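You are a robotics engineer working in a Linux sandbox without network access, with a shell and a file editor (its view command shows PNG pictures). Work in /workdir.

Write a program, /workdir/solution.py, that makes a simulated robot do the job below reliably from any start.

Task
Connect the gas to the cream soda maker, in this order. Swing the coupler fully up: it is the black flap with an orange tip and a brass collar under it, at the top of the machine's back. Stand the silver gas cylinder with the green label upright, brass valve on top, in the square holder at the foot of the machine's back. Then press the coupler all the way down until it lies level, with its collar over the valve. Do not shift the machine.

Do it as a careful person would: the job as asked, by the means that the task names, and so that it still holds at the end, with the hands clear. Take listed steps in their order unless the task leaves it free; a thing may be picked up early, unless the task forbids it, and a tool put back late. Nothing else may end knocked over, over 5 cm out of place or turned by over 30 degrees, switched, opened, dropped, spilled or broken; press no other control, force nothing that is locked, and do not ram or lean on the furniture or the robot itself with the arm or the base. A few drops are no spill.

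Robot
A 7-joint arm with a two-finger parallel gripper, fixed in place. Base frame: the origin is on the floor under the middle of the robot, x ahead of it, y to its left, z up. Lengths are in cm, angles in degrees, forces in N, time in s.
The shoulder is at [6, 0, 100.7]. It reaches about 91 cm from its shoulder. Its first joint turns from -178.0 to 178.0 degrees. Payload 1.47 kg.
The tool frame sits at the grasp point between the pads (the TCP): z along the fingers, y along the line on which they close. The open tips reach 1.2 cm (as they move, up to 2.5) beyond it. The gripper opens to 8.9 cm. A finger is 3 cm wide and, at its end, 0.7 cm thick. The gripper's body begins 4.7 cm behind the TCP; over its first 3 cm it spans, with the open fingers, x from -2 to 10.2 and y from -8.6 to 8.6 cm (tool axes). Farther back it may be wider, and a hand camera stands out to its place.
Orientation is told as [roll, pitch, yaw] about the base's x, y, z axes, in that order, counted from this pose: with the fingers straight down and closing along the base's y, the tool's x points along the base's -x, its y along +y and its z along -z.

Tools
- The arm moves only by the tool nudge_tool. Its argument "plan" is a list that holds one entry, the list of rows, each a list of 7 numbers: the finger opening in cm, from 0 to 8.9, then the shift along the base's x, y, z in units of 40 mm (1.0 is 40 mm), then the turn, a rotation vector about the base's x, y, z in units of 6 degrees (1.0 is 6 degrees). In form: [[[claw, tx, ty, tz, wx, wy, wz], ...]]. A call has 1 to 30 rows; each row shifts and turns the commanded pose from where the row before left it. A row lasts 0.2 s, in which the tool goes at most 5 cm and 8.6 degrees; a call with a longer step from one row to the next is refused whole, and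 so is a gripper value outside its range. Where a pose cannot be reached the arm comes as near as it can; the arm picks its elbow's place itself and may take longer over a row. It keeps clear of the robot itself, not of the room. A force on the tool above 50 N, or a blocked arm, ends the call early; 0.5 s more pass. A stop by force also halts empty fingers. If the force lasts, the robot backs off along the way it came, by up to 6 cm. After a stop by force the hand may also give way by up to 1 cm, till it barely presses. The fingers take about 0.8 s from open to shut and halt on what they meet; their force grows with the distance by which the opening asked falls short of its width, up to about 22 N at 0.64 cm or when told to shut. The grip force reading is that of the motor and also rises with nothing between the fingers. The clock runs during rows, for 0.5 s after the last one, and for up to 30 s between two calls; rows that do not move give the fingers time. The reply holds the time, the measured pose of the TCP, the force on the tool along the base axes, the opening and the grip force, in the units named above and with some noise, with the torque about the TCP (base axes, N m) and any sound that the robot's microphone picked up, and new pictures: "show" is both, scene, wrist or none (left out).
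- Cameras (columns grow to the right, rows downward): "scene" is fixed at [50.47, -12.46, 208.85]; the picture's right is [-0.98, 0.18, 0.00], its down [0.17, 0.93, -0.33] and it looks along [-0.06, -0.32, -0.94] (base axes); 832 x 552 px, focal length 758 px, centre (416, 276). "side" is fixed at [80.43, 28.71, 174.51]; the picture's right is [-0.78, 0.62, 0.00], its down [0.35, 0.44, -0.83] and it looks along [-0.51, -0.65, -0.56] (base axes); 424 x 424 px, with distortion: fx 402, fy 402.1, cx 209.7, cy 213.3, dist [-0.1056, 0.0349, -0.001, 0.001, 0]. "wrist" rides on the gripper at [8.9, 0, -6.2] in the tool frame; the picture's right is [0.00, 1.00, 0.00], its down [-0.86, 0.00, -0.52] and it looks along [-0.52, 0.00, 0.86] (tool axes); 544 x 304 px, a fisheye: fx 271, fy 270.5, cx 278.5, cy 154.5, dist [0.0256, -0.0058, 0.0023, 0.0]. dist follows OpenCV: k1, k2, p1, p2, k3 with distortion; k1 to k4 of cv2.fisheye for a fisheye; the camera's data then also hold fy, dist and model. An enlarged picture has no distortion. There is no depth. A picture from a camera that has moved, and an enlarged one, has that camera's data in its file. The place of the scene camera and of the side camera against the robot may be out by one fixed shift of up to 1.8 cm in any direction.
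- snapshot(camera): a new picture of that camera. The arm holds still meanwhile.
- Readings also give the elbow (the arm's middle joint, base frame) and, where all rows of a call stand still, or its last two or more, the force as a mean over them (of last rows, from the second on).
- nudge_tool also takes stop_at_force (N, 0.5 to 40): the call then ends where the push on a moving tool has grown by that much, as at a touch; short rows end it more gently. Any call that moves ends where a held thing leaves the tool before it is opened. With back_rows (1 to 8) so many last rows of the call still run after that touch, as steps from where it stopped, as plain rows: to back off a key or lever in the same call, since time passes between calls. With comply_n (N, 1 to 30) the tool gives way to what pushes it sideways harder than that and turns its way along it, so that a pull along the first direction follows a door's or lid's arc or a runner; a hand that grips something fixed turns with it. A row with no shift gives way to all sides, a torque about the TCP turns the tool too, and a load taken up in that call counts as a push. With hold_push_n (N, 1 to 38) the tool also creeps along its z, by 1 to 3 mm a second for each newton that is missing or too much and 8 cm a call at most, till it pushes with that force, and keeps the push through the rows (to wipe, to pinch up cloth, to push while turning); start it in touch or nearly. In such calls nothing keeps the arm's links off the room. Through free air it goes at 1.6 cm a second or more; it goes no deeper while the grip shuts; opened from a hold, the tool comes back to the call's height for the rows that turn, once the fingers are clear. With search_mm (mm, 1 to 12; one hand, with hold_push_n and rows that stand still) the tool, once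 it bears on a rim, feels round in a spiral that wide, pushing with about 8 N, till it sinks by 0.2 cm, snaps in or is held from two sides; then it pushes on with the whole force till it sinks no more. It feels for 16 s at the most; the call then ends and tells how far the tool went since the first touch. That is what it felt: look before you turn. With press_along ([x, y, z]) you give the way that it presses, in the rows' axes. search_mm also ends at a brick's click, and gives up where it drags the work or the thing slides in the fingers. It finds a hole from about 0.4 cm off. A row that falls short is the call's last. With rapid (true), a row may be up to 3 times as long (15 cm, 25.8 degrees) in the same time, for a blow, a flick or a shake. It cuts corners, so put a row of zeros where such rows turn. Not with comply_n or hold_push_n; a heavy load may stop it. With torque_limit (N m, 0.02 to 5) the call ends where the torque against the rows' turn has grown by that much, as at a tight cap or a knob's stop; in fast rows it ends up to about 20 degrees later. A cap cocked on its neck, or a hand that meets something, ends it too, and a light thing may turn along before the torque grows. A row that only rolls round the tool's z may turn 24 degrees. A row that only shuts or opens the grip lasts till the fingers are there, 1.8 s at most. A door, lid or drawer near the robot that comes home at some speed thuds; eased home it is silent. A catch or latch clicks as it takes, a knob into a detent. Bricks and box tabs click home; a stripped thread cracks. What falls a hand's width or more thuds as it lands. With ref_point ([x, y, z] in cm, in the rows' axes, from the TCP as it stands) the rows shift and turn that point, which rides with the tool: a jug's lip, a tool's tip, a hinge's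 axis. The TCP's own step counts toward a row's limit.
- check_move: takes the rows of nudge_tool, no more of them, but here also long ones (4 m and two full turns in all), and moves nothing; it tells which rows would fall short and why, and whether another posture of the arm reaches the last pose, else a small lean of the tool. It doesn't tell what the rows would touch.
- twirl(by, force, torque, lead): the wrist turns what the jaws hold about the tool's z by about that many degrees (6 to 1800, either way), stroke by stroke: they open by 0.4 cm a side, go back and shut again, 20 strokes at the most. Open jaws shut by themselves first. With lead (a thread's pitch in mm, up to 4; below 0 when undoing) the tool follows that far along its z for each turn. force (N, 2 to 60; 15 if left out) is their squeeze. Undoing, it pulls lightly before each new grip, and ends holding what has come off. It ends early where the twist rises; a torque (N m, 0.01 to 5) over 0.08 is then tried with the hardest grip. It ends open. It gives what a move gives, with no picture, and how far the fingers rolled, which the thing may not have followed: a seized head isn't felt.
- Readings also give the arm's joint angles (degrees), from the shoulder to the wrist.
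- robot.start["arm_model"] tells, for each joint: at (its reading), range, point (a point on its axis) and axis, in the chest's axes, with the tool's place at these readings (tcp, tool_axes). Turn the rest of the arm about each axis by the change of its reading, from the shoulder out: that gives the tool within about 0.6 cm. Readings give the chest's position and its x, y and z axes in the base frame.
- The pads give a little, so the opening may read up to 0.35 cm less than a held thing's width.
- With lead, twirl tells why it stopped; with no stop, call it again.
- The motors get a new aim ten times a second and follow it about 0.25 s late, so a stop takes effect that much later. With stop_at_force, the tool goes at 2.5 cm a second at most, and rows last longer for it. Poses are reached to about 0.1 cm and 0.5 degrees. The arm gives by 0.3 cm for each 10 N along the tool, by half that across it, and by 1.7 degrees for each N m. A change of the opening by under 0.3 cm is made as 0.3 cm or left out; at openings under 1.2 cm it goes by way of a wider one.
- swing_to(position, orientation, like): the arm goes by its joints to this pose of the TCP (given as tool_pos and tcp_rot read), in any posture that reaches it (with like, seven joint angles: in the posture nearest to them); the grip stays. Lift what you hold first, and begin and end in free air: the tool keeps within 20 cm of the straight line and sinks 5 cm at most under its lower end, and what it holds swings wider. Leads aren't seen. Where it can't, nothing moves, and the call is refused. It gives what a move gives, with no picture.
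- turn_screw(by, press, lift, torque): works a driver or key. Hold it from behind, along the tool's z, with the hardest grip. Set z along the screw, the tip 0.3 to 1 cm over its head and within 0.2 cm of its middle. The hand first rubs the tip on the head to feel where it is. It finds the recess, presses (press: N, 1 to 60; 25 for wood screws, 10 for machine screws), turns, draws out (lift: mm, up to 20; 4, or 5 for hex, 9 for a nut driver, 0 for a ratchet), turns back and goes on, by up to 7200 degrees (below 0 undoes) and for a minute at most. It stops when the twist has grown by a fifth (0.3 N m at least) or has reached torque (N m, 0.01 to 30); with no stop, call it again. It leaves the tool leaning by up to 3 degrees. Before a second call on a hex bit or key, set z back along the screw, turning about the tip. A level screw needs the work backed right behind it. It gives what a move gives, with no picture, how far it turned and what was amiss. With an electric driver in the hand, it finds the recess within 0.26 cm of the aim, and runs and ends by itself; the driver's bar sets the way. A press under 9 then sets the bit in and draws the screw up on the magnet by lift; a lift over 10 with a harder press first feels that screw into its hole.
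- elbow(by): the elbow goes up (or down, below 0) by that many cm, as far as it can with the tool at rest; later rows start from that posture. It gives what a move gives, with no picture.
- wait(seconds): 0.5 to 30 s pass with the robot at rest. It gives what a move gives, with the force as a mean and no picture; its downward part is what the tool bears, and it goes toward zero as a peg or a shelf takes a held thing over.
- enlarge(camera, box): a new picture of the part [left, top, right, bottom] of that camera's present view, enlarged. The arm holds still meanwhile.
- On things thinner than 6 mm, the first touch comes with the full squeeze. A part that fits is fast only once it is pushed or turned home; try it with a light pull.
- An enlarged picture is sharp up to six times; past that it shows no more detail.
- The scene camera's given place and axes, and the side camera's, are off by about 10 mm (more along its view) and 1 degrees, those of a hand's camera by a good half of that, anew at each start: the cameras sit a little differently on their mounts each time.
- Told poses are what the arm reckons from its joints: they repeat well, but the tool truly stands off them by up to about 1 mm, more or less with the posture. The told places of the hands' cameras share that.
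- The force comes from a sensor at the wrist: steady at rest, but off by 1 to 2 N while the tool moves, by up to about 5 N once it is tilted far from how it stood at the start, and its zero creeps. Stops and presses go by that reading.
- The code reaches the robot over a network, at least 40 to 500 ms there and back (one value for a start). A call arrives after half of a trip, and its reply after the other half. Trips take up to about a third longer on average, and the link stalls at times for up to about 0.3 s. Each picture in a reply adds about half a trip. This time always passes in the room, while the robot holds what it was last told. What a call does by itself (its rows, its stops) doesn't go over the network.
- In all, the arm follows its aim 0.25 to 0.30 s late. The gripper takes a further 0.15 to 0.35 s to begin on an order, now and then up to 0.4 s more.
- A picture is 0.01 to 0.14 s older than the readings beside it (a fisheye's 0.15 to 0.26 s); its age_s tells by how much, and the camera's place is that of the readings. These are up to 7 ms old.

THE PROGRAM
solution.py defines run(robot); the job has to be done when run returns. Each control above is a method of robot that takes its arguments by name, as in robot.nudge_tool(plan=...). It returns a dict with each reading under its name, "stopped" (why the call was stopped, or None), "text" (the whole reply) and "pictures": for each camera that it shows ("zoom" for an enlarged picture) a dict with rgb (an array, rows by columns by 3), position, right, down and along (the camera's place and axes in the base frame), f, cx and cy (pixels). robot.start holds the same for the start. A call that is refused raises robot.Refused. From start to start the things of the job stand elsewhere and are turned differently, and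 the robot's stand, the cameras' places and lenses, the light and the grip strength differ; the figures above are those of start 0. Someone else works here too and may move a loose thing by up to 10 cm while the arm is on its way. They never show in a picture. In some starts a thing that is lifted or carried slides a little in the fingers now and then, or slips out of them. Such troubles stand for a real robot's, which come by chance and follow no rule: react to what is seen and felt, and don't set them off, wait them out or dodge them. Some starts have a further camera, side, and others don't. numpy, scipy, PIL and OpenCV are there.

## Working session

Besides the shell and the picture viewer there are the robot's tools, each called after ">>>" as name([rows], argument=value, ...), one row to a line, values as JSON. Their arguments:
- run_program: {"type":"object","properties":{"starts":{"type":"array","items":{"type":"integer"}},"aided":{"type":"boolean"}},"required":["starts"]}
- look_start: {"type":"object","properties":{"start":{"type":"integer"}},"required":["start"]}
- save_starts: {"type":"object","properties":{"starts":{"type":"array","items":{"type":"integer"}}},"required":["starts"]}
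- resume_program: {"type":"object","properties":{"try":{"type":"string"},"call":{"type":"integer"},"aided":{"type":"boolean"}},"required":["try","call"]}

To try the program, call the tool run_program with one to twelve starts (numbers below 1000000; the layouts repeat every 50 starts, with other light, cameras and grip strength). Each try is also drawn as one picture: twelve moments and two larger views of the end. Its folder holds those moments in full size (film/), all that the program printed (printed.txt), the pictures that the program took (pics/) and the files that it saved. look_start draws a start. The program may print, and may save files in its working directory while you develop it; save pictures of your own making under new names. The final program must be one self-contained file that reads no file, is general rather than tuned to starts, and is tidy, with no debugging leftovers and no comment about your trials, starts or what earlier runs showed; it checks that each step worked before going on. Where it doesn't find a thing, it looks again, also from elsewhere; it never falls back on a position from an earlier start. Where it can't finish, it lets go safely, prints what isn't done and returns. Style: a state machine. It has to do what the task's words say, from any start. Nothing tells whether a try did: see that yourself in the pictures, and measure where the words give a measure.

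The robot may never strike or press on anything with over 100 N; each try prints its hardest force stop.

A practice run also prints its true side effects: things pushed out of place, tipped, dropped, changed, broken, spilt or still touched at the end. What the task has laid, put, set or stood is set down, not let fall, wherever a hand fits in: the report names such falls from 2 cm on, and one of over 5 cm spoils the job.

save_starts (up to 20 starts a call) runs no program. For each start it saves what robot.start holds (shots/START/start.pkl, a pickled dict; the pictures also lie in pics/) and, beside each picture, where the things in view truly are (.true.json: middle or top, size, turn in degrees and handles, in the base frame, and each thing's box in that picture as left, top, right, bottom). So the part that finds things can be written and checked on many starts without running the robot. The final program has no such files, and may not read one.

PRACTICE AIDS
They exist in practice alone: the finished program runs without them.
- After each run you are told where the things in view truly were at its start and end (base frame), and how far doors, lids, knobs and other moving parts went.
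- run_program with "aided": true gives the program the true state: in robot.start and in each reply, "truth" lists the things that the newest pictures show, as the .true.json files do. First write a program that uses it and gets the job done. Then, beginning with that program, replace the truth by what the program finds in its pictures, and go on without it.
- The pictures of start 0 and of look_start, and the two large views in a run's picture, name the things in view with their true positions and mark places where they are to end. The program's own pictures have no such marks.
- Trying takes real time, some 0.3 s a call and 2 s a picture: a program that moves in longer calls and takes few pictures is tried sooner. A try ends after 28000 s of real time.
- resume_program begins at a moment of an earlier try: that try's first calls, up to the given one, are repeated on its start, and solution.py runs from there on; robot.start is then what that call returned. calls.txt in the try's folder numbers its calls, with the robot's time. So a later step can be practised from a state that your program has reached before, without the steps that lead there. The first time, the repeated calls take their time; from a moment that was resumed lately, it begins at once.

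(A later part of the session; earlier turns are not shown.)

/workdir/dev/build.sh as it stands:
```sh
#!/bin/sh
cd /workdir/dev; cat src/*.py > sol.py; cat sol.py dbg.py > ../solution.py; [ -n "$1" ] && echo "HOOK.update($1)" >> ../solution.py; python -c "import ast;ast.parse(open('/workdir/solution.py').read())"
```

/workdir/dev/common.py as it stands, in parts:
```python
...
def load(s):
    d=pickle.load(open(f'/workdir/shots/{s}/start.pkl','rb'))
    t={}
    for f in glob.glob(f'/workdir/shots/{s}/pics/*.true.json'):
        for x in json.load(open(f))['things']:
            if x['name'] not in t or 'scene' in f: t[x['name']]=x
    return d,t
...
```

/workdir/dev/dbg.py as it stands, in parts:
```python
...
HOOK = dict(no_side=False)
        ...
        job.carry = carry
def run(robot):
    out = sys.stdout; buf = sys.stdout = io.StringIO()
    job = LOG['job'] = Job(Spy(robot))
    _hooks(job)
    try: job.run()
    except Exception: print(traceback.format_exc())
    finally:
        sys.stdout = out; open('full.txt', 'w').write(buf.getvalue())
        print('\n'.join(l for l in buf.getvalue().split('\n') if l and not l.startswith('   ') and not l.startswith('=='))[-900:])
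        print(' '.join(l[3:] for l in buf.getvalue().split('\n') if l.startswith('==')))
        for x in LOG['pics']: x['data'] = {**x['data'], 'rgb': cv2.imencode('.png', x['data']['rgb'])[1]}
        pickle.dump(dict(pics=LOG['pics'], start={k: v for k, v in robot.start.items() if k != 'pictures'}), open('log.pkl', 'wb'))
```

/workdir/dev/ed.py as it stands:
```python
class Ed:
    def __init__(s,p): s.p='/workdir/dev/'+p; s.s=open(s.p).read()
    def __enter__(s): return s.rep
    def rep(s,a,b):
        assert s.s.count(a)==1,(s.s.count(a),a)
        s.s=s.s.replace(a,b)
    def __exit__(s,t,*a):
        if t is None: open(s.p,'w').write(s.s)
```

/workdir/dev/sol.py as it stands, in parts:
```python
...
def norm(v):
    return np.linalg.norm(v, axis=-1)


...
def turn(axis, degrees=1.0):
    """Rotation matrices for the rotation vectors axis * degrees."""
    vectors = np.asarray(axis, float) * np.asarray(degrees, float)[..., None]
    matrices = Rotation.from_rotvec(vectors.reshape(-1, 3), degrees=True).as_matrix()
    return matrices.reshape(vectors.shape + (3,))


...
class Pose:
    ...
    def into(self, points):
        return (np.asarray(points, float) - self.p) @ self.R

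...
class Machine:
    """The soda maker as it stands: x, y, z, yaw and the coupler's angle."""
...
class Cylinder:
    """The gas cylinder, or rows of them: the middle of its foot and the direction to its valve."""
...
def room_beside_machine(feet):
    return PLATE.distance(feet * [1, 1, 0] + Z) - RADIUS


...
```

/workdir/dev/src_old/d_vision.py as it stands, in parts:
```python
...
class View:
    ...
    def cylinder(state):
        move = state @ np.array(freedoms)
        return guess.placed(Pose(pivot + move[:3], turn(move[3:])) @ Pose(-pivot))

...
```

>>> run_program(starts=[119,120,121,122,123,124,125,126,127,128,129,166], aided=true)

```text
start 119: the program ran to its end; ended at 154 s after 102 calls; force stops 0; side effects: none; picture: runs/029_start119/film.png
truly, at the start (base frame, cm): gas cylinder coupler middle [31.8, -58.8, 124.2], turned to -3.0 degrees (shut -3.0, open 110.0); spare gas cylinder middle [7.4, -75.9, 105.0], turned -96.0 degrees; gas cylinder bay top [32.1, -58.1, 92.0], turned -25.0 degrees; notebook middle [38.9, -19.8, 90.6], turned 139.0 degrees
truly, at the end (base frame, cm): gas cylinder coupler middle [31.8, -58.7, 124.4], turned to -0.6 degrees (shut -3.0, open 110.0); spare gas cylinder middle [31.9, -58.0, 107.0], turned -127.0 degrees; soda maker gas button middle [26.9, -69.3, 125.4], slid to -0.0 (shut 0.0, open 0.4); soda maker clamp middle [26.6, -69.9, 117.6], slid to 0.05 (shut 0.0, open 3.8); soda maker middle [29.2, -64.3, 107.5], turned -25.0 degrees
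truly, parts that move: gas cylinder coupler turns from -3 (shut) to 110 (open) degrees: -3 at the start, -3 to 110 on the way, -0.6 at the end; soda maker gas button slides from 0 (shut) to 4 (open) mm: -0 at the start, -0 to -0 on the way, -0 at the end; soda maker clamp slides from 0 (shut) to 38 (open) mm: 0.2 at the start, 0.2 to 0.5 on the way, 0.5 at the end
Done: the gas is connected; the machine is 0.0 cm from where it was.
locate survey assess lift_coupler assess pick_up carry cross_rim set_in assess press_coupler assess finish

start 120: the program ran to its end; ended at 167 s after 113 calls; force stops 0; side effects: none; picture: runs/029_start120/film.png
truly, at the start (base frame, cm): gas cylinder coupler middle [19.1, 64.0, 124.2], turned to -3.0 degrees (shut -3.0, open 110.0); spare gas cylinder middle [50.6, 40.6, 105.0], turned -150.0 degrees; gas cylinder bay top [18.3, 63.8, 92.0], turned 110.0 degrees
truly, at the end (base frame, cm): gas cylinder coupler middle [19.0, 64.0, 124.4], turned to -0.6 degrees (shut -3.0, open 110.0); spare gas cylinder middle [18.2, 63.9, 107.0], turned -152.0 degrees; gas cylinder bay top [18.3, 63.8, 92.0], turned 110.0 degrees; soda maker gas button middle [30.0, 68.0, 125.4], slid to -0.0 (shut 0.0, open 0.4); soda maker clamp middle [30.6, 68.2, 117.6], slid to 0.05 (shut 0.0, open 3.8); soda maker middle [24.8, 66.1, 107.5], turned 110.0 degrees
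truly, parts that move: gas cylinder coupler turns from -3 (shut) to 110 (open) degrees: -3 at the start, -3 to 110 on the way, -0.6 at the end; soda maker gas button slides from 0 (shut) to 4 (open) mm: -0 at the start, -0 to -0 on the way, -0 at the end; soda maker clamp slides from 0 (shut) to 38 (open) mm: 0.2 at the start, 0.2 to 0.5 on the way, 0.5 at the end
Done: the gas is connected; the machine is 0.0 cm from where it was.
locate survey assess lift_coupler assess pick_up carry cross_rim set_in assess press_coupler assess finish

start 121: the program ran to its end; ended at 214 s after 113 calls; force stops 0; side effects: none; picture: runs/029_start121/film.png
truly, at the start (base frame, cm): gas cylinder coupler middle [37.5, 53.0, 124.2], turned to -3.0 degrees (shut -3.0, open 110.0); spare gas cylinder middle [45.5, 13.8, 105.0], turned -155.0 degrees; gas cylinder bay top [36.8, 53.3, 92.0], turned 65.0 degrees
truly, at the end (base frame, cm): gas cylinder coupler middle [37.5, 53.0, 124.4], turned to -0.6 degrees (shut -3.0, open 110.0); spare gas cylinder middle [36.8, 53.2, 107.0], turned -127.0 degrees; soda maker gas button middle [48.1, 48.1, 125.4], slid to -0.0 (shut 0.0, open 0.4); soda maker clamp middle [48.7, 47.8, 117.6], slid to 0.05 (shut 0.0, open 3.8); soda maker middle [43.1, 50.4, 107.5], turned 65.0 degrees
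truly, parts that move: gas cylinder coupler turns from -3 (shut) to 110 (open) degrees: -3 at the start, -3 to 110 on the way, -0.6 at the end; soda maker gas button slides from 0 (shut) to 4 (open) mm: -0 at the start, -0 to -0 on the way, -0 at the end; soda maker clamp slides from 0 (shut) to 38 (open) mm: 0.2 at the start, 0.2 to 0.5 on the way, 0.5 at the end
Done: the gas is connected; the machine is 0.0 cm from where it was.
locate survey assess lift_coupler assess pick_up carry cross_rim set_in assess press_coupler assess finish

start 122: the program ran to its end; ended at 180 s after 101 calls; force stops 0; side effects: none; picture: runs/029_start122/film.png
truly, at the start (base frame, cm): gas cylinder coupler middle [41.1, 42.4, 124.2], turned to -3.0 degrees (shut -3.0, open 110.0); spare gas cylinder middle [39.2, 11.8, 105.0], turned 171.0 degrees; gas cylinder bay top [40.4, 42.7, 92.0], turned 65.0 degrees; soda maker gas button middle [51.6, 37.5, 125.4], slid to -0.0 (shut 0.0, open 0.4); soda maker clamp middle [52.2, 37.2, 117.7], slid to 0.02 (shut 0.0, open 3.8); soda maker middle [46.6, 39.8, 107.5], turned 65.0 degrees
truly, at the end (base frame, cm): gas cylinder coupler middle [41.0, 42.4, 124.4], turned to -0.6 degrees (shut -3.0, open 110.0); spare gas cylinder middle [40.3, 42.5, 107.0], turned -161.0 degrees; soda maker gas button middle [51.6, 37.5, 125.4], slid to -0.0 (shut 0.0, open 0.4); soda maker clamp middle [52.2, 37.2, 117.6], slid to 0.05 (shut 0.0, open 3.8); soda maker middle [46.6, 39.8, 107.5], turned 65.0 degrees
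truly, parts that move: gas cylinder coupler turns from -3 (shut) to 110 (open) degrees: -3 at the start, -3 to 110 on the way, -0.6 at the end; soda maker gas button slides from 0 (shut) to 4 (open) mm: -0 at the start, -0 to -0 on the way, -0 at the end; soda maker clamp slides from 0 (shut) to 38 (open) mm: 0.2 at the start, 0.2 to 0.5 on the way, 0.5 at the end
Done: the gas is connected; the machine is 0.0 cm from where it was.
locate survey assess lift_coupler assess pick_up carry cross_rim set_in assess press_coupler assess finish

start 123: the program ran to its end; ended at 238 s after 149 calls; force stops 0; side effects: none; picture: runs/029_start123/film.png
truly, at the start (base frame, cm): gas cylinder coupler middle [64.0, 0.9, 124.2], turned to -3.0 degrees (shut -3.0, open 110.0); spare gas cylinder middle [54.5, -29.0, 105.0], turned -33.0 degrees; gas cylinder bay top [63.8, 1.7, 92.0], turned 20.0 degrees; soda maker gas button middle [68.0, -10.0, 125.4], slid to -0.0 (shut 0.0, open 0.4); soda maker clamp middle [68.2, -10.6, 117.7], slid to 0.02 (shut 0.0, open 3.8); soda maker middle [66.1, -4.8, 107.5], turned 20.0 degrees
truly, at the end (base frame, cm): gas cylinder coupler middle [64.0, 1.0, 124.4], turned to -0.6 degrees (shut -3.0, open 110.0); spare gas cylinder middle [63.9, 1.7, 107.0], turned -22.0 degrees; soda maker gas button middle [68.0, -10.0, 125.4], slid to -0.0 (shut 0.0, open 0.4); soda maker clamp middle [68.2, -10.6, 117.6], slid to 0.05 (shut 0.0, open 3.8); soda maker middle [66.1, -4.8, 107.5], turned 20.0 degrees
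truly, parts that move: gas cylinder coupler turns from -3 (shut) to 110 (open) degrees: -3 at the start, -3 to 110 on the way, -0.6 at the end; soda maker gas button slides from 0 (shut) to 4 (open) mm: -0 at the start, -0 to -0 on the way, -0 at the end; soda maker clamp slides from 0 (shut) to 38 (open) mm: 0.2 at the start, 0.2 to 0.5 on the way, 0.5 at the end
Setback in PICK_UP: the cylinder did not come up with the hand
Setback in CARRY: a swing ended early (the held thing left the tool; the commanded pose is now the measured one)
Done: the gas is connected; the machine is 0.0 cm from where it was.
locate survey assess lift_coupler assess pick_up recover assess pick_up carry recover assess pick_up carry cross_rim set_in assess press_coupler assess finish

start 124: the program ran to its end; ended at 182 s after 107 calls; force stops 0; side effects: none; picture: runs/029_start124/film.png
truly, at the start (base frame, cm): gas cylinder coupler middle [45.9, -44.6, 124.2], turned to -3.0 degrees (shut -3.0, open 110.0); spare gas cylinder middle [10.2, -52.0, 105.0], turned -2.0 degrees; gas cylinder bay top [46.3, -43.9, 92.0], turned -25.0 degrees; notebook middle [53.0, -5.7, 90.6], turned 139.0 degrees
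truly, at the end (base frame, cm): gas cylinder coupler middle [45.9, -44.6, 124.4], turned to -0.6 degrees (shut -3.0, open 110.0); spare gas cylinder middle [46.4, -43.8, 107.0], turned 18.0 degrees; soda maker gas button middle [41.0, -55.2, 125.4], slid to -0.0 (shut 0.0, open 0.4); soda maker clamp middle [40.7, -55.8, 117.6], slid to 0.05 (shut 0.0, open 3.8); soda maker middle [43.3, -50.2, 107.5], turned -25.0 degrees
truly, parts that move: gas cylinder coupler turns from -3 (shut) to 110 (open) degrees: -3 at the start, -3 to 110 on the way, -0.6 at the end; soda maker gas button slides from 0 (shut) to 4 (open) mm: -0 at the start, -0 to -0 on the way, -0 at the end; soda maker clamp slides from 0 (shut) to 38 (open) mm: 0.2 at the start, 0.2 to 0.5 on the way, 0.5 at the end
Done: the gas is connected; the machine is 0.0 cm from where it was.
locate survey assess lift_coupler assess pick_up carry cross_rim set_in assess press_coupler assess finish

start 125: the program ran to its end; ended at 188 s after 102 calls; force stops 0; side effects: none; picture: runs/029_start125/film.png
truly, at the start (base frame, cm): gas cylinder coupler middle [37.5, 53.0, 124.2], turned to -3.0 degrees (shut -3.0, open 110.0); spare gas cylinder middle [49.0, 24.4, 105.0], turned 9.0 degrees; gas cylinder bay top [36.8, 53.3, 92.0], turned 65.0 degrees; soda maker gas button middle [48.1, 48.1, 125.4], slid to -0.0 (shut 0.0, open 0.4); soda maker clamp middle [48.7, 47.8, 117.7], slid to 0.02 (shut 0.0, open 3.8)
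truly, at the end (base frame, cm): gas cylinder coupler middle [37.5, 53.0, 124.4], turned to -0.6 degrees (shut -3.0, open 110.0); spare gas cylinder middle [36.8, 53.3, 107.0], turned 27.0 degrees; soda maker gas button middle [48.1, 48.1, 125.4], slid to -0.0 (shut 0.0, open 0.4); soda maker clamp middle [48.7, 47.8, 117.6], slid to 0.05 (shut 0.0, open 3.8); soda maker middle [43.1, 50.4, 107.5], turned 65.0 degrees
truly, parts that move: gas cylinder coupler turns from -3 (shut) to 110 (open) degrees: -3 at the start, -3 to 110 on the way, -0.6 at the end; soda maker gas button slides from 0 (shut) to 4 (open) mm: -0 at the start, -0 to -0 on the way, -0 at the end; soda maker clamp slides from 0 (shut) to 38 (open) mm: 0.2 at the start, 0.2 to 0.5 on the way, 0.5 at the end
Done: the gas is connected; the machine is 0.0 cm from where it was.
locate survey assess lift_coupler assess pick_up carry cross_rim set_in assess press_coupler assess finish

start 126: the program ran to its end; ended at 195 s after 103 calls; force stops 0; side effects: none; picture: runs/029_start126/film.png
truly, at the start (base frame, cm): gas cylinder coupler middle [53.0, -37.5, 124.2], turned to -3.0 degrees (shut -3.0, open 110.0); spare gas cylinder middle [20.6, -37.5, 105.0], turned -145.0 degrees; gas cylinder bay top [53.3, -36.8, 92.0], turned -25.0 degrees; notebook middle [60.1, 1.4, 90.6], turned 139.0 degrees
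truly, at the end (base frame, cm): gas cylinder coupler middle [53.0, -37.5, 124.4], turned to -0.6 degrees (shut -3.0, open 110.0); spare gas cylinder middle [53.4, -36.7, 107.0], turned -117.0 degrees; soda maker gas button middle [48.1, -48.1, 125.4], slid to -0.0 (shut 0.0, open 0.4); soda maker clamp middle [47.8, -48.7, 117.6], slid to 0.05 (shut 0.0, open 3.8); soda maker middle [50.4, -43.1, 107.5], turned -25.0 degrees
truly, parts that move: gas cylinder coupler turns from -3 (shut) to 110 (open) degrees: -3 at the start, -3 to 110 on the way, -0.6 at the end; soda maker gas button slides from 0 (shut) to 4 (open) mm: -0 at the start, -0 to -0 on the way, -0 at the end; soda maker clamp slides from 0 (shut) to 38 (open) mm: 0.2 at the start, 0.2 to 0.5 on the way, 0.5 at the end
Done: the gas is connected; the machine is 0.0 cm from where it was.
locate survey assess lift_coupler assess pick_up carry cross_rim set_in assess press_coupler assess finish

start 127: the program ran to its end; ended at 175 s after 108 calls; force stops 0; side effects: none; picture: runs/029_start127/film.png
truly, at the start (base frame, cm): gas cylinder coupler middle [69.0, 5.9, 124.2], turned to -3.0 degrees (shut -3.0, open 110.0); spare gas cylinder middle [44.6, -27.4, 105.0], turned -95.0 degrees; gas cylinder bay top [68.8, 6.7, 92.0], turned 20.0 degrees; soda maker gas button middle [73.0, -5.0, 125.4], slid to -0.0 (shut 0.0, open 0.4); soda maker clamp middle [73.2, -5.6, 117.7], slid to 0.02 (shut 0.0, open 3.8); soda maker middle [71.1, 0.2, 107.5], turned 20.0 degrees
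truly, at the end (base frame, cm): gas cylinder coupler middle [69.0, 6.0, 124.4], turned to -0.6 degrees (shut -3.0, open 110.0); spare gas cylinder middle [68.7, 6.6, 107.0], turned -56.0 degrees; gas cylinder bay top [68.8, 6.7, 92.0], turned 20.0 degrees; soda maker gas button middle [73.0, -5.0, 125.4], slid to -0.0 (shut 0.0, open 0.4); soda maker clamp middle [73.2, -5.6, 117.6], slid to 0.05 (shut 0.0, open 3.8); soda maker middle [71.1, 0.2, 107.5], turned 20.0 degrees
truly, parts that move: gas cylinder coupler turns from -3 (shut) to 110 (open) degrees: -3 at the start, -3 to 110 on the way, -0.6 at the end; soda maker gas button slides from 0 (shut) to 4 (open) mm: -0 at the start, -0 to -0 on the way, -0 at the end; soda maker clamp slides from 0 (shut) to 38 (open) mm: 0.2 at the start, 0.2 to 0.5 on the way, 0.5 at the end
Done: the gas is connected; the machine is 0.0 cm from where it was.
locate survey assess lift_coupler assess pick_up carry cross_rim set_in assess press_coupler assess finish

start 128: the program ran to its end; ended at 205 s after 109 calls; force stops 0; side effects: none; picture: runs/029_start128/film.png
truly, at the start (base frame, cm): gas cylinder coupler middle [45.9, -51.7, 124.2], turned to -3.0 degrees (shut -3.0, open 110.0); spare gas cylinder middle [30.1, -75.9, 105.0], turned 99.0 degrees; gas cylinder bay top [46.3, -51.0, 92.0], turned -25.0 degrees; notebook middle [53.0, -12.7, 90.6], turned 139.0 degrees
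truly, at the end (base frame, cm): gas cylinder coupler middle [46.0, -51.6, 124.4], turned to -0.6 degrees (shut -3.0, open 110.0); spare gas cylinder middle [46.4, -51.0, 107.0], turned 67.0 degrees; soda maker gas button middle [41.0, -62.2, 125.4], slid to -0.0 (shut 0.0, open 0.4); soda maker clamp middle [40.7, -62.9, 117.6], slid to 0.05 (shut 0.0, open 3.8); soda maker middle [43.3, -57.2, 107.5], turned -25.0 degrees
truly, parts that move: gas cylinder coupler turns from -3 (shut) to 110 (open) degrees: -3 at the start, -3 to 110 on the way, -0.6 at the end; soda maker gas button slides from 0 (shut) to 4 (open) mm: -0 at the start, -0 to -0 on the way, -0 at the end; soda maker clamp slides from 0 (shut) to 38 (open) mm: 0.2 at the start, 0.2 to 0.5 on the way, 0.5 at the end
Done: the gas is connected; the machine is 0.0 cm from where it was.
locate survey assess lift_coupler assess pick_up carry cross_rim set_in assess press_coupler assess finish

start 129: the program ran to its end; ended at 144 s after 93 calls; force stops 0; side effects: none; picture: runs/029_start129/film.png
truly, at the start (base frame, cm): gas cylinder coupler middle [64.0, 10.9, 124.2], turned to -3.0 degrees (shut -3.0, open 110.0); spare gas cylinder middle [47.7, -6.1, 105.0], turned 97.0 degrees; gas cylinder bay top [63.8, 11.7, 92.0], turned 20.0 degrees; soda maker gas button middle [68.0, 0.0, 125.4], slid to -0.0 (shut 0.0, open 0.4); soda maker clamp middle [68.2, -0.6, 117.7], slid to 0.02 (shut 0.0, open 3.8); soda maker middle [66.1, 5.2, 107.5], turned 20.0 degrees
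truly, at the end (base frame, cm): gas cylinder coupler middle [64.0, 11.0, 124.4], turned to -0.6 degrees (shut -3.0, open 110.0); spare gas cylinder middle [63.7, 11.8, 107.0], turned 104.0 degrees; soda maker gas button middle [68.0, 0.0, 125.4], slid to -0.0 (shut 0.0, open 0.4); soda maker clamp middle [68.2, -0.6, 117.6], slid to 0.05 (shut 0.0, open 3.8); soda maker middle [66.1, 5.2, 107.5], turned 20.0 degrees
truly, parts that move: gas cylinder coupler turns from -3 (shut) to 110 (open) degrees: -3 at the start, -3 to 110 on the way, -0.6 at the end; soda maker gas button slides from 0 (shut) to 4 (open) mm: -0 at the start, -0 to -0 on the way, -0 at the end; soda maker clamp slides from 0 (shut) to 38 (open) mm: 0.2 at the start, 0.2 to 0.5 on the way, 0.5 at the end
Done: the gas is connected; the machine is 0.0 cm from where it was.
locate survey assess lift_coupler assess pick_up carry cross_rim set_in assess press_coupler assess finish

start 166: the program ran to its end; ended at 187 s after 110 calls; force stops 0; side effects: none; picture: runs/029_start166/film.png
truly, at the start (base frame, cm): gas cylinder coupler middle [9.1, 74.0, 124.2], turned to -3.0 degrees (shut -3.0, open 110.0); spare gas cylinder middle [44.4, 70.2, 105.0], turned -12.0 degrees
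truly, at the end (base frame, cm): gas cylinder coupler middle [9.0, 74.0, 124.4], turned to -0.6 degrees (shut -3.0, open 110.0); spare gas cylinder middle [8.2, 73.8, 107.0], turned -14.0 degrees; soda maker gas button middle [20.0, 78.0, 125.4], slid to -0.0 (shut 0.0, open 0.4); soda maker clamp middle [20.6, 78.2, 117.6], slid to 0.05 (shut 0.0, open 3.8); soda maker middle [14.8, 76.1, 107.5], turned 110.0 degrees
truly, parts that move: gas cylinder coupler turns from -3 (shut) to 110 (open) degrees: -3 at the start, -3 to 110 on the way, -0.6 at the end; soda maker gas button slides from 0 (shut) to 4 (open) mm: -0 at the start, -0 to -0 on the way, -0 at the end; soda maker clamp slides from 0 (shut) to 38 (open) mm: 0.2 at the start, 0.2 to 0.5 on the way, 0.5 at the end
Done: the gas is connected; the machine is 0.0 cm from where it was.
locate survey assess lift_coupler assess pick_up carry cross_rim set_in assess press_coupler assess finish
```

```bash
cd /workdir/dev && python dig.py 029 | cut -c1-150; python - <<'EOF'
import glob,pickle,numpy as np
for d in sorted(glob.glob('/workdir/runs/02[3-9]*')):
    try: P=pickle.load(open(d+'/log.pkl','rb'))['pics']
    except OSError: continue
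    seen={}
    for x in P:
        if x['state'] in('carry','recover','cross_rim'): break
        for t in x['truth'] or []:
            p=np.array(t.get('centre',t.get('top')))
            if t['name']!='gas cylinder coupler' and np.linalg.norm(seen.setdefault(t['name'],p)-p)>0.5: print(d,t['name'],x['state'],seen[t['name']],p); seen[t['name']]=p
EOF
cat > /tmp/e.py <<'EOF'
from ed import Ed
with Ed('dbg.py') as rep:
    rep('''def run(robot):
    out''','''    if HOOK.get('stale'):
        # test only: the belief is off, as if the thing had been moved after it was last seen
        kind = rng.choice(['pick_up', 'pick_up', 'lift_coupler', 'press_coupler', 'carry']) if HOOK['stale'] is True else HOOK['stale']
        def stale():
            delattr(job, kind)
            while True:
                off = turn(Z, rng.uniform(0, 360)) @ X * rng.uniform(1.5, 10)
                if kind != 'pick_up' or room_beside_machine(job.machine.frame.into(job.cylinder.foot + off)) > 2: break
            if kind == 'pick_up': job.cylinder = Cylinder(job.cylinder.foot + off)
            else: job.machine = Machine(job.machine.state + np.r_[off, 0, 0])
            print('HOOK stale', kind, off @ job.machine.frame.R)
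            return getattr(job, kind)()
        setattr(job, kind, stale)
def run(robot):
    out''')
EOF
PYTHONPATH=. python /tmp/e.py && sh build.sh "stale='pick_up', seed=1"
```

```text
029_start119 gap 1.7 off>10: [14, 21] ref 0 body 0.89 cpl 0.81 cal 0.84 [-2.9, 110.3, 109.9, -0.2] ev 0.6 slide [(-0.3, 0.78), (-0.3, 0.71), (-0.3, 0.
029_start120 gap 7.7 off>10: [20] ref 0 body 0.90 cpl 0.77 cal 0.87 [-2.8, 110.3, 109.7, -0.2] ev 0.61 slide [(-0.2, 0.71), (-0.3, 0.65), (-0.1, 0.65)
029_start121 gap 1.8 off>10: [] ref 0 body 0.86 cpl 0.76 cal 0.87 [-2.8, 109.9, 110.0, -0.2] ev 0.56 slide [(-0.2, 0.68), (-0.2, 0.74), (-0.2, 0.76)] 
029_start122 gap 3.4 off>10: [] ref 0 body 0.81 cpl 0.77 cal 0.78 [-3.0, 110.2, 110.3, -0.8] ev 0.61 slide [(-0.3, 0.77), (-0.3, 0.73), (-0.3, 0.77)] 
029_start123 gap 3.6 off>10: [12] ref 0 body 0.90 cpl 0.81 cal 0.85 [-3.1, 110.2, 110.0, 110.0, 110.0, -0.3] ev 0.56 slide [(3.6, 0.83), (-0.0, 0.78),
029_start124 gap 3.1 off>10: [14] ref 0 body 0.87 cpl 0.72 cal 0.88 [-3.1, 110.0, 109.5, -1.0] ev 0.61 slide [(-0.1, 0.73), (-0.1, 0.77), (-0.1, 0.77)
029_start125 gap 3.3 off>10: [] ref 0 body 0.83 cpl 0.77 cal 0.82 [-2.9, 110.1, 110.4, -0.2] ev 0.58 slide [(-0.2, 0.76), (-0.2, 0.78), (-0.3, 0.81)] 
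029_start126 gap 1.9 off>10: [11] ref 0 body 0.86 cpl 0.70 cal 0.87 [-3.0, 109.8, 109.6, -0.6] ev 0.61 slide [(-0.2, 0.81), (-0.2, 0.79), (-0.2, 0.79)
029_start127 gap 2.2 off>10: [12] ref 0 body 0.89 cpl 0.74 cal 0.86 [-3.0, 109.9, 109.5, 0.1] ev 0.58 slide [(-0.3, 0.8), (-0.3, 0.76), (-0.2, 0.76)] 
029_start128 gap 4.5 off>10: [23] ref 0 body 0.91 cpl 0.74 cal 0.85 [-3.0, 110.1, 109.9, -1.0] ev 0.63 slide [(-0.2, 0.46), (-0.4, 0.33), (-0.4, 0.44)
029_start129 gap 4.4 off>10: [] ref 0 body 0.92 cpl 0.73 cal 0.82 [-2.5, 110.0, 110.1, 0.4] ev 0.62 slide [(-0.1, 0.83), (-0.1, 0.8), (-0.1, 0.83)] si
029_start166 gap 2.9 off>10: [] ref 0 body 0.83 cpl 0.77 cal 0.83 [-3.4, 109.9, 109.8, -1.0] ev 0.57 slide [(-0.3, 0.65), (-0.3, 0.7), (-0.3, 0.73)] s
/workdir/runs/023_start61 walnut survey [42.5 58.8 92.1] [38.8 62.2 92.1]
/workdir/runs/023_start61 walnut survey [38.8 62.2 92.1] [46.2 61.6 92.1]
/workdir/runs/023_start61 walnut survey [46.2 61.6 92.1] [42.5 58.8 92.1]
/workdir/runs/023_start61 walnut survey [42.5 58.8 92.1] [38.8 62.2 92.1]
/workdir/runs/023_start61 walnut survey [38.8 62.2 92.1] [46.2 61.6 92.1]
/workdir/runs/023_start61 walnut survey [46.2 61.6 92.1] [42.5 58.8 92.1]
/workdir/runs/023_start61 walnut survey [42.5 58.8 92.1] [38.8 62.2 92.1]
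/workdir/runs/023_start61 walnut survey [38.8 62.2 92.1] [46.2 61.6 92.1]
/workdir/runs/023_start61 walnut assess [46.2 61.6 92.1] [42.5 58.8 92.1]
/workdir/runs/023_start61 walnut assess [42.5 58.8 92.1] [38.8 62.2 92.1]
/workdir/runs/023_start61 walnut assess [38.8 62.2 92.1] [46.2 61.6 92.1]
/workdir/runs/023_start61 walnut assess [46.2 61.6 92.1] [42.5 58.8 92.1]
/workdir/runs/023_start61 walnut assess [42.5 58.8 92.1] [38.8 62.2 92.1]
/workdir/runs/023_start61 walnut assess [38.8 62.2 92.1] [46.2 61.6 92.1]
/workdir/runs/023_start61 walnut assess [46.2 61.6 92.1] [42.5 58.8 92.1]
/workdir/runs/023_start61 walnut assess [42.5 58.8 92.1] [38.8 62.2 92.1]
/workdir/runs/023_start61 walnut assess [38.8 62.2 92.1] [46.2 61.6 92.1]
/workdir/runs/023_start61 walnut lift_coupler [46.2 61.6 92.1] [42.5 58.8 92.1]
/workdir/runs/023_start71 walnut survey [28.4 72.9 92.1] [32.  75.8 92.1]
/workdir/runs/023_start71 walnut survey [32.  75.8 92.1] [28.4 72.9 92.1]
/workdir/runs/023_start71 walnut survey [28.4 72.9 92.1] [32.  75.8 92.1]
/workdir/runs/023_start71 walnut survey [32.  75.8 92.1] [28.4 72.9 92.1]
/workdir/runs/023_start71 walnut survey [28.4 72.9 92.1] [32.  75.8 92.1]
/workdir/runs/023_start71 walnut assess [32.  75.8 92.1] [28.4 72.9 92.1]
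/workdir/runs/023_start71 walnut assess [28.4 72.9 92.1] [32.  75.8 92.1]
/workdir/runs/023_start71 walnut assess [32.  75.8 92.1] [28.4 72.9 92.1]
/workdir/runs/023_start71 walnut assess [28.4 72.9 92.1] [32.  75.8 92.1]
/workdir/runs/023_start71 walnut assess [32.  75.8 92.1] [28.4 72.9 92.1]
/workdir/runs/023_start71 walnut assess [28.4 72.9 92.1] [32.  75.8 92.1]
/workdir/runs/023_start71 walnut lift_coupler [32.  75.8 92.1] [28.4 72.9 92.1]
/workdir/runs/023_start73 walnut survey [71.6 21.5 92.1] [71.4 26.5 92.1]
/workdir/runs/023_start73 walnut survey [71.4 26.5 92.1] [76.2 20.9 92.1]
/workdir/runs/023_start73 walnut survey [76.2 20.9 92.1] [71.6 21.5 92.1]
/workdir/runs/023_start73 walnut survey [71.6 21.5 92.1] [71.4 26.5 92.1]
/workdir/runs/023_start73 walnut survey [71.4 26.5 92.1] [76.2 20.9 92.1]
/workdir/runs/023_start73 walnut survey [76.2 20.9 92.1] [71.6 21.5 92.1]
/workdir/runs/023_start73 walnut survey [71.6 21.5 92.1] [71.4 26.5 92.1]
/workdir/runs/023_start73 walnut survey [71.4 26.5 92.1] [76.2 20.9 92.1]
/workdir/runs/023_start73 walnut assess [76.2 20.9 92.1] [71.6 21.5 92.1]
/workdir/runs/023_start73 walnut assess [71.6 21.5 92.1] [71.4 26.5 92.1]
/workdir/runs/023_start73 walnut assess [71.4 26.5 92.1] [76.2 20.9 92.1]
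/workdir/runs/023_start73 walnut assess [76.2 20.9 92.1] [71.6 21.5 92.1]
/workdir/runs/023_start73 walnut assess [71.6 21.5 92.1] [71.4 26.5 92.1]
/workdir/runs/023_start73 walnut assess [71.4 26.5 92.1] [76.2 20.9 92.1]
/workdir/runs/023_start73 walnut assess [76.2 20.9 92.1] [71.6 21.5 92.1]
/workdir/runs/023_start73 walnut assess [71.6 21.5 92.1] [71.4 26.5 92.1]
/workdir/runs/023_start73 walnut assess [71.4 26.5 92.1] [76.2 20.9 92.1]
/workdir/runs/023_start73 walnut lift_coupler [76.2 20.9 92.1] [71.6 21.5 92.1]
/workdir/runs/024_start20 walnut survey [-1.5 71.6 92.1] [-6.5 71.4 92.1]
/workdir/runs/024_start20 walnut survey [-6.5 71.4 92.1] [-0.9 76.2 92.1]
/workdir/runs/024_start20 walnut survey [-0.9 76.2 92.1] [-1.5 71.6 92.1]
/workdir/runs/024_start20 walnut survey [-1.5 71.6 92.1] [-6.5 71.4 92.1]
/workdir/runs/024_start20 walnut survey [-6.5 71.4 92.1] [-0.9 76.2 92.1]
/workdir/runs/024_start20 walnut survey [-0.9 76.2 92.1] [-1.5 71.6 92.1]
/workdir/runs/024_start20 walnut survey [-1.5 71.6 92.1] [-6.5 71.4 92.1]
/workdir/runs/024_start20 walnut survey [-6.5 71.4 92.1] [-0.9 76.2 92.1]
/workdir/runs/024_start20 walnut assess [-0.9 76.2 92.1] [-1.5 71.6 92.1]
/workdir/runs/024_start20 walnut assess [-1.5 71.6 92.1] [-6.5 71.4 92.1]
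/workdir/runs/024_start20 walnut assess [-6.5 71.4 92.1] [-0.9 76.2 92.1]
/workdir/runs/024_start20 walnut assess [-0.9 76.2 92.1] [-1.5 71.6 92.1]
/workdir/runs/024_start20 walnut assess [-1.5 71.6 92.1] [-6.5 71.4 92.1]
/workdir/runs/024_start20 walnut assess [-6.5 71.4 92.1] [-0.9 76.2 92.1]
/workdir/runs/024_start20 walnut assess [-0.9 76.2 92.1] [-1.5 71.6 92.1]
/workdir/runs/024_start20 walnut assess [-1.5 71.6 92.1] [-6.5 71.4 92.1]
/workdir/runs/024_start20 walnut assess [-6.5 71.4 92.1] [-0.9 76.2 92.1]
/workdir/runs/024_start20 walnut lift_coupler [-0.9 76.2 92.1] [-1.5 71.6 92.1]
/workdir/runs/025_start54 walnut survey [35.4 65.8 92.1] [31.8 69.3 92.1]
/workdir/runs/025_start54 walnut survey [31.8 69.3 92.1] [35.4 65.8 92.1]
/workdir/runs/025_start54 walnut survey [35.4 65.8 92.1] [31.8 69.3 92.1]
/workdir/runs/025_start54 walnut survey [31.8 69.3 92.1] [35.4 65.8 92.1]
/workdir/runs/025_start54 walnut survey [35.4 65.8 92.1] [31.8 69.3 92.1]
/workdir/runs/025_start54 walnut assess [31.8 69.3 92.1] [35.4 65.8 92.1]
/workdir/runs/025_start54 walnut assess [35.4 65.8 92.1] [31.8 69.3 92.1]
/workdir/runs/025_start54 walnut assess [31.8 69.3 92.1] [35.4 65.8 92.1]
/workdir/runs/025_start54 walnut assess [35.4 65.8 92.1] [31.8 69.3 92.1]
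/workdir/runs/025_start54 walnut assess [31.8 69.3 92.1] [35.4 65.8 92.1]
/workdir/runs/025_start54 walnut assess [35.4 65.8 92.1] [31.8 69.3 92.1]
/workdir/runs/025_start54 walnut lift_coupler [31.8 69.3 92.1] [35.4 65.8 92.1]
/workdir/runs/025_start77 walnut survey [76.6 26.5 92.1] [76.4 31.5 92.1]
/workdir/runs/025_start77 walnut survey [76.4 31.5 92.1] [81.2 25.9 92.1]
/workdir/runs/025_start77 walnut survey [81.2 25.9 92.1] [76.6 26.5 92.1]
/workdir/runs/025_start77 walnut survey [76.6 26.5 92.1] [76.4 31.5 92.1]
/workdir/runs/025_start77 walnut survey [76.4 31.5 92.1] [81.2 25.9 92.1]
/workdir/runs/025_start77 walnut survey [81.2 25.9 92.1] [76.6 26.5 92.1]
/workdir/runs/025_start77 walnut survey [76.6 26.5 92.1] [76.4 31.5 92.1]
/workdir/runs/025_start77 walnut survey [76.4 31.5 92.1] [81.2 25.9 92.1]
/workdir/runs/025_start77 walnut assess [81.2 25.9 92.1] [76.6 26.5 92.1]
/workdir/runs/025_start77 walnut assess [76.6 26.5 92.1] [76.4 31.5 92.1]
/workdir/runs/025_start77 walnut assess [76.4 31.5 92.1] [81.2 25.9 92.1]
/workdir/runs/025_start77 walnut assess [81.2 25.9 92.1] [76.6 26.5 92.1]
/workdir/runs/025_start77 walnut assess [76.6 26.5 92.1] [76.4 31.5 92.1]
/workdir/runs/025_start77 walnut assess [76.4 31.5 92.1] [81.2 25.9 92.1]
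/workdir/runs/025_start77 walnut assess [81.2 25.9 92.1] [76.6 26.5 92.1]
/workdir/runs/025_start77 walnut assess [76.6 26.5 92.1] [76.4 31.5 92.1]
/workdir/runs/025_start77 walnut assess [76.4 31.5 92.1] [81.2 25.9 92.1]
/workdir/runs/025_start77 walnut lift_coupler [81.2 25.9 92.1] [76.6 26.5 92.1]
/workdir/runs/027_start101 glass pick_up [ 77.1 -58.7  94.5] [ 84.9 -65.1  94.5]
/workdir/runs/027_start106 walnut survey [76.6 21.5 92.1] [76.4 26.5 92.1]
/workdir/runs/027_start106 walnut survey [76.4 26.5 92.1] [81.2 20.9 92.1]
/workdir/runs/027_start106 walnut survey [81.2 20.9 92.1] [76.6 21.5 92.1]
/workdir/runs/027_start106 walnut survey [76.6 21.5 92.1] [76.4 26.5 92.1]
/workdir/runs/027_start106 walnut survey [76.4 26.5 92.1] [81.2 20.9 92.1]
/workdir/runs/027_start106 walnut survey [81.2 20.9 92.1] [76.6 21.5 92.1]
/workdir/runs/027_start106 walnut survey [76.6 21.5 92.1] [76.4 26.5 92.1]
/workdir/runs/027_start106 walnut survey [76.4 26.5 92.1] [81.2 20.9 92.1]
/workdir/runs/027_start106 walnut assess [81.2 20.9 92.1] [76.6 21.5 92.1]
/workdir/runs/027_start106 walnut assess [76.6 21.5 92.1] [76.4 26.5 92.1]
/workdir/runs/027_start106 walnut assess [76.4 26.5 92.1] [81.2 20.9 92.1]
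/workdir/runs/027_start106 walnut assess [81.2 20.9 92.1] [76.6 21.5 92.1]
/workdir/runs/027_start106 walnut assess [76.6 21.5 92.1] [76.4 26.5 92.1]
/workdir/runs/027_start106 walnut assess [76.4 26.5 92.1] [81.2 20.9 92.1]
/workdir/runs/027_start106 walnut assess [81.2 20.9 92.1] [76.6 21.5 92.1]
/workdir/runs/027_start106 walnut assess [76.6 21.5 92.1] [76.4 26.5 92.1]
/workdir/runs/027_start106 walnut assess [76.4 26.5 92.1] [81.2 20.9 92.1]
/workdir/runs/027_start106 walnut lift_coupler [81.2 20.9 92.1] [76.6 21.5 92.1]
/workdir/runs/028_start111 walnut survey [42.5 58.8 92.1] [38.8 62.2 92.1]
/workdir/runs/028_start111 walnut survey [38.8 62.2 92.1] [42.5 58.8 92.1]
/workdir/runs/028_start111 walnut survey [42.5 58.8 92.1] [38.8 62.2 92.1]
/workdir/runs/028_start111 walnut assess [38.8 62.2 92.1] [42.5 58.8 92.1]
/workdir/runs/028_start111 walnut assess [42.5 58.8 92.1] [38.8 62.2 92.1]
/workdir/runs/028_start111 walnut assess [38.8 62.2 92.1] [42.5 58.8 92.1]
/workdir/runs/028_start111 walnut assess [42.5 58.8 92.1] [38.8 62.2 92.1]
/workdir/runs/028_start111 walnut lift_coupler [38.8 62.2 92.1] [42.5 58.8 92.1]
/workdir/runs/028_start113 spare gas cylinder assess [ 33.7  39.6 105. ] [ 26.  -24.1   3. ]
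/workdir/runs/028_start116 spare gas cylinder assess [ 44.4  70.2 105. ] [ 10.7  63.  105. ]
/workdir/runs/028_start116 walnut pick_up [-11.5  81.6  92.1] [-16.5  81.4  92.1]
/workdir/runs/028_start116 walnut pick_up [-16.5  81.4  92.1] [-10.9  86.2  92.1]
/workdir/runs/028_start116 walnut pick_up [-10.9  86.2  92.1] [-14.6  84.9  92.1]
/workdir/runs/028_start116 walnut pick_up [-14.6  84.9  92.1] [-11.5  81.6  92.1]
/workdir/runs/028_start116 walnut pick_up [-11.5  81.6  92.1] [-16.5  81.4  92.1]
/workdir/runs/028_start116 walnut pick_up [-16.5  81.4  92.1] [-10.9  86.2  92.1]
/workdir/runs/028_start116 walnut pick_up [-10.9  86.2  92.1] [-14.6  84.9  92.1]
/workdir/runs/028_start116 walnut pick_up [-14.6  84.9  92.1] [-19.5  84.2  92.1]
/workdir/runs/028_start116 walnut pick_up [-19.5  84.2  92.1] [-14.   88.9  92.1]
/workdir/runs/028_start116 walnut pick_up [-14.   88.9  92.1] [-22.8  82.2  92.1]
/workdir/runs/028_start116 walnut pick_up [-22.8  82.2  92.1] [-11.4  91.7  92.1]
/workdir/runs/028_start116 walnut pick_up [-11.4  91.7  92.1] [-17.9  87.8  92.1]
/workdir/runs/028_start116 walnut pick_up [-17.9  87.8  92.1] [-11.5  81.6  92.1]
/workdir/runs/028_start116 walnut pick_up [-11.5  81.6  92.1] [-10.9  86.2  92.1]
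/workdir/runs/028_start116 walnut pick_up [-10.9  86.2  92.1] [-16.5  81.4  92.1]
/workdir/runs/028_start116 walnut pick_up [-16.5  81.4  92.1] [-14.6  84.9  92.1]
/workdir/runs/028_start116 walnut pick_up [-14.6  84.9  92.1] [-14.   88.9  92.1]
/workdir/runs/028_start116 walnut pick_up [-14.   88.9  92.1] [-19.5  84.2  92.1]
/workdir/runs/028_start116 walnut pick_up [-19.5  84.2  92.1] [-11.4  91.7  92.1]
/workdir/runs/028_start116 walnut pick_up [-11.4  91.7  92.1] [-17.9  87.8  92.1]
/workdir/runs/028_start117 spare gas cylinder assess [ 43.9  65.1 105. ] [ 16.1  58.4 105. ]
/workdir/runs/028_start117 walnut pick_up [-6.5 76.6 92.1] [-11.5  76.4  92.1]
/workdir/runs/028_start117 walnut pick_up [-11.5  76.4  92.1] [-5.9 81.2 92.1]
/workdir/runs/028_start117 walnut pick_up [-5.9 81.2 92.1] [-9.6 79.9 92.1]
/workdir/runs/028_start117 walnut pick_up [-9.6 79.9 92.1] [-6.5 76.6 92.1]
/workdir/runs/028_start117 walnut pick_up [-6.5 76.6 92.1] [-11.5  76.4  92.1]
/workdir/runs/028_start117 walnut pick_up [-11.5  76.4  92.1] [-5.9 81.2 92.1]
/workdir/runs/028_start117 walnut pick_up [-5.9 81.2 92.1] [-9.6 79.9 92.1]
/workdir/runs/028_start117 walnut pick_up [-9.6 79.9 92.1] [-14.5  79.2  92.1]
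/workdir/runs/028_start117 walnut pick_up [-14.5  79.2  92.1] [-9.  83.9 92.1]
/workdir/runs/028_start117 walnut pick_up [-9.  83.9 92.1] [-17.8  77.2  92.1]
/workdir/runs/028_start117 walnut pick_up [-17.8  77.2  92.1] [-6.4 86.7 92.1]
/workdir/runs/028_start117 walnut pick_up [-6.4 86.7 92.1] [-12.9  82.8  92.1]
/workdir/runs/028_start117 walnut pick_up [-12.9  82.8  92.1] [-6.5 76.6 92.1]
/workdir/runs/028_start117 walnut pick_up [-6.5 76.6 92.1] [-5.9 81.2 92.1]
/workdir/runs/028_start117 walnut pick_up [-5.9 81.2 92.1] [-11.5  76.4  92.1]
/workdir/runs/028_start117 walnut pick_up [-11.5  76.4  92.1] [-9.6 79.9 92.1]
/workdir/runs/028_start117 walnut pick_up [-9.6 79.9 92.1] [-9.  83.9 92.1]
/workdir/runs/028_start117 walnut pick_up [-9.  83.9 92.1] [-14.5  79.2  92.1]
/workdir/runs/028_start117 walnut pick_up [-14.5  79.2  92.1] [-6.4 86.7 92.1]
/workdir/runs/028_start117 walnut pick_up [-6.4 86.7 92.1] [-12.9  82.8  92.1]
/workdir/runs/029_start119 walnut survey [ 51.7 -49.6  92.1] [ 54.5 -53.2  92.1]
/workdir/runs/029_start119 walnut survey [ 54.5 -53.2  92.1] [ 55.1 -45.9  92.1]
/workdir/runs/029_start119 walnut survey [ 55.1 -45.9  92.1] [ 51.7 -49.6  92.1]
/workdir/runs/029_start119 walnut survey [ 51.7 -49.6  92.1] [ 54.5 -53.2  92.1]
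/workdir/runs/029_start119 walnut survey [ 54.5 -53.2  92.1] [ 55.1 -45.9  92.1]
/workdir/runs/029_start119 walnut survey [ 55.1 -45.9  92.1] [ 51.7 -49.6  92.1]
/workdir/runs/029_start119 walnut survey [ 51.7 -49.6  92.1] [ 54.5 -53.2  92.1]
/workdir/runs/029_start119 walnut survey [ 54.5 -53.2  92.1] [ 55.1 -45.9  92.1]
/workdir/runs/029_start119 walnut assess [ 55.1 -45.9  92.1] [ 51.7 -49.6  92.1]
/workdir/runs/029_start119 walnut assess [ 51.7 -49.6  92.1] [ 54.5 -53.2  92.1]
/workdir/runs/029_start119 walnut assess [ 54.5 -53.2  92.1] [ 55.1 -45.9  92.1]
/workdir/runs/029_start119 walnut assess [ 55.1 -45.9  92.1] [ 51.7 -49.6  92.1]
/workdir/runs/029_start119 walnut assess [ 51.7 -49.6  92.1] [ 54.5 -53.2  92.1]
/workdir/runs/029_start119 walnut assess [ 54.5 -53.2  92.1] [ 55.1 -45.9  92.1]
/workdir/runs/029_start119 walnut assess [ 55.1 -45.9  92.1] [ 51.7 -49.6  92.1]
/workdir/runs/029_start119 walnut assess [ 51.7 -49.6  92.1] [ 54.5 -53.2  92.1]
/workdir/runs/029_start119 walnut assess [ 54.5 -53.2  92.1] [ 55.1 -45.9  92.1]
/workdir/runs/029_start119 walnut lift_coupler [ 55.1 -45.9  92.1] [ 51.7 -49.6  92.1]
/workdir/runs/029_start122 walnut survey [31.9 62.3 92.1] [28.2 65.7 92.1]
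/workdir/runs/029_start122 walnut survey [28.2 65.7 92.1] [35.6 65.2 92.1]
/workdir/runs/029_start122 walnut survey [35.6 65.2 92.1] [32.  66.8 92.1]
/workdir/runs/029_start122 walnut survey [32.  66.8 92.1] [31.9 62.3 92.1]
/workdir/runs/029_start122 walnut survey [31.9 62.3 92.1] [28.2 65.7 92.1]
/workdir/runs/029_start122 walnut survey [28.2 65.7 92.1] [35.6 65.2 92.1]
/workdir/runs/029_start122 walnut survey [35.6 65.2 92.1] [32.  66.8 92.1]
/workdir/runs/029_start122 walnut survey [32.  66.8 92.1] [31.9 62.3 92.1]
/workdir/runs/029_start122 walnut survey [31.9 62.3 92.1] [28.2 65.7 92.1]
/workdir/runs/029_start122 walnut survey [28.2 65.7 92.1] [35.6 65.2 92.1]
/workdir/runs/029_start122 walnut survey [35.6 65.2 92.1] [32.  66.8 92.1]
/workdir/runs/029_start122 walnut assess [32.  66.8 92.1] [31.9 62.3 92.1]
/workdir/runs/029_start122 walnut assess [31.9 62.3 92.1] [28.2 65.7 92.1]
/workdir/runs/029_start122 walnut assess [28.2 65.7 92.1] [35.6 65.2 92.1]
/workdir/runs/029_start122 walnut assess [35.6 65.2 92.1] [32.  66.8 92.1]
/workdir/runs/029_start122 walnut assess [32.  66.8 92.1] [31.9 62.3 92.1]
/workdir/runs/029_start122 walnut assess [31.9 62.3 92.1] [28.2 65.7 92.1]
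/workdir/runs/029_start122 walnut assess [28.2 65.7 92.1] [35.6 65.2 92.1]
/workdir/runs/029_start122 walnut assess [35.6 65.2 92.1] [32.  66.8 92.1]
/workdir/runs/029_start122 walnut assess [32.  66.8 92.1] [31.9 62.3 92.1]
/workdir/runs/029_start122 walnut assess [31.9 62.3 92.1] [28.2 65.7 92.1]
/workdir/runs/029_start122 walnut assess [28.2 65.7 92.1] [35.6 65.2 92.1]
/workdir/runs/029_start122 walnut assess [35.6 65.2 92.1] [32.  66.8 92.1]
/workdir/runs/029_start122 walnut lift_coupler [32.  66.8 92.1] [31.9 62.3 92.1]
```

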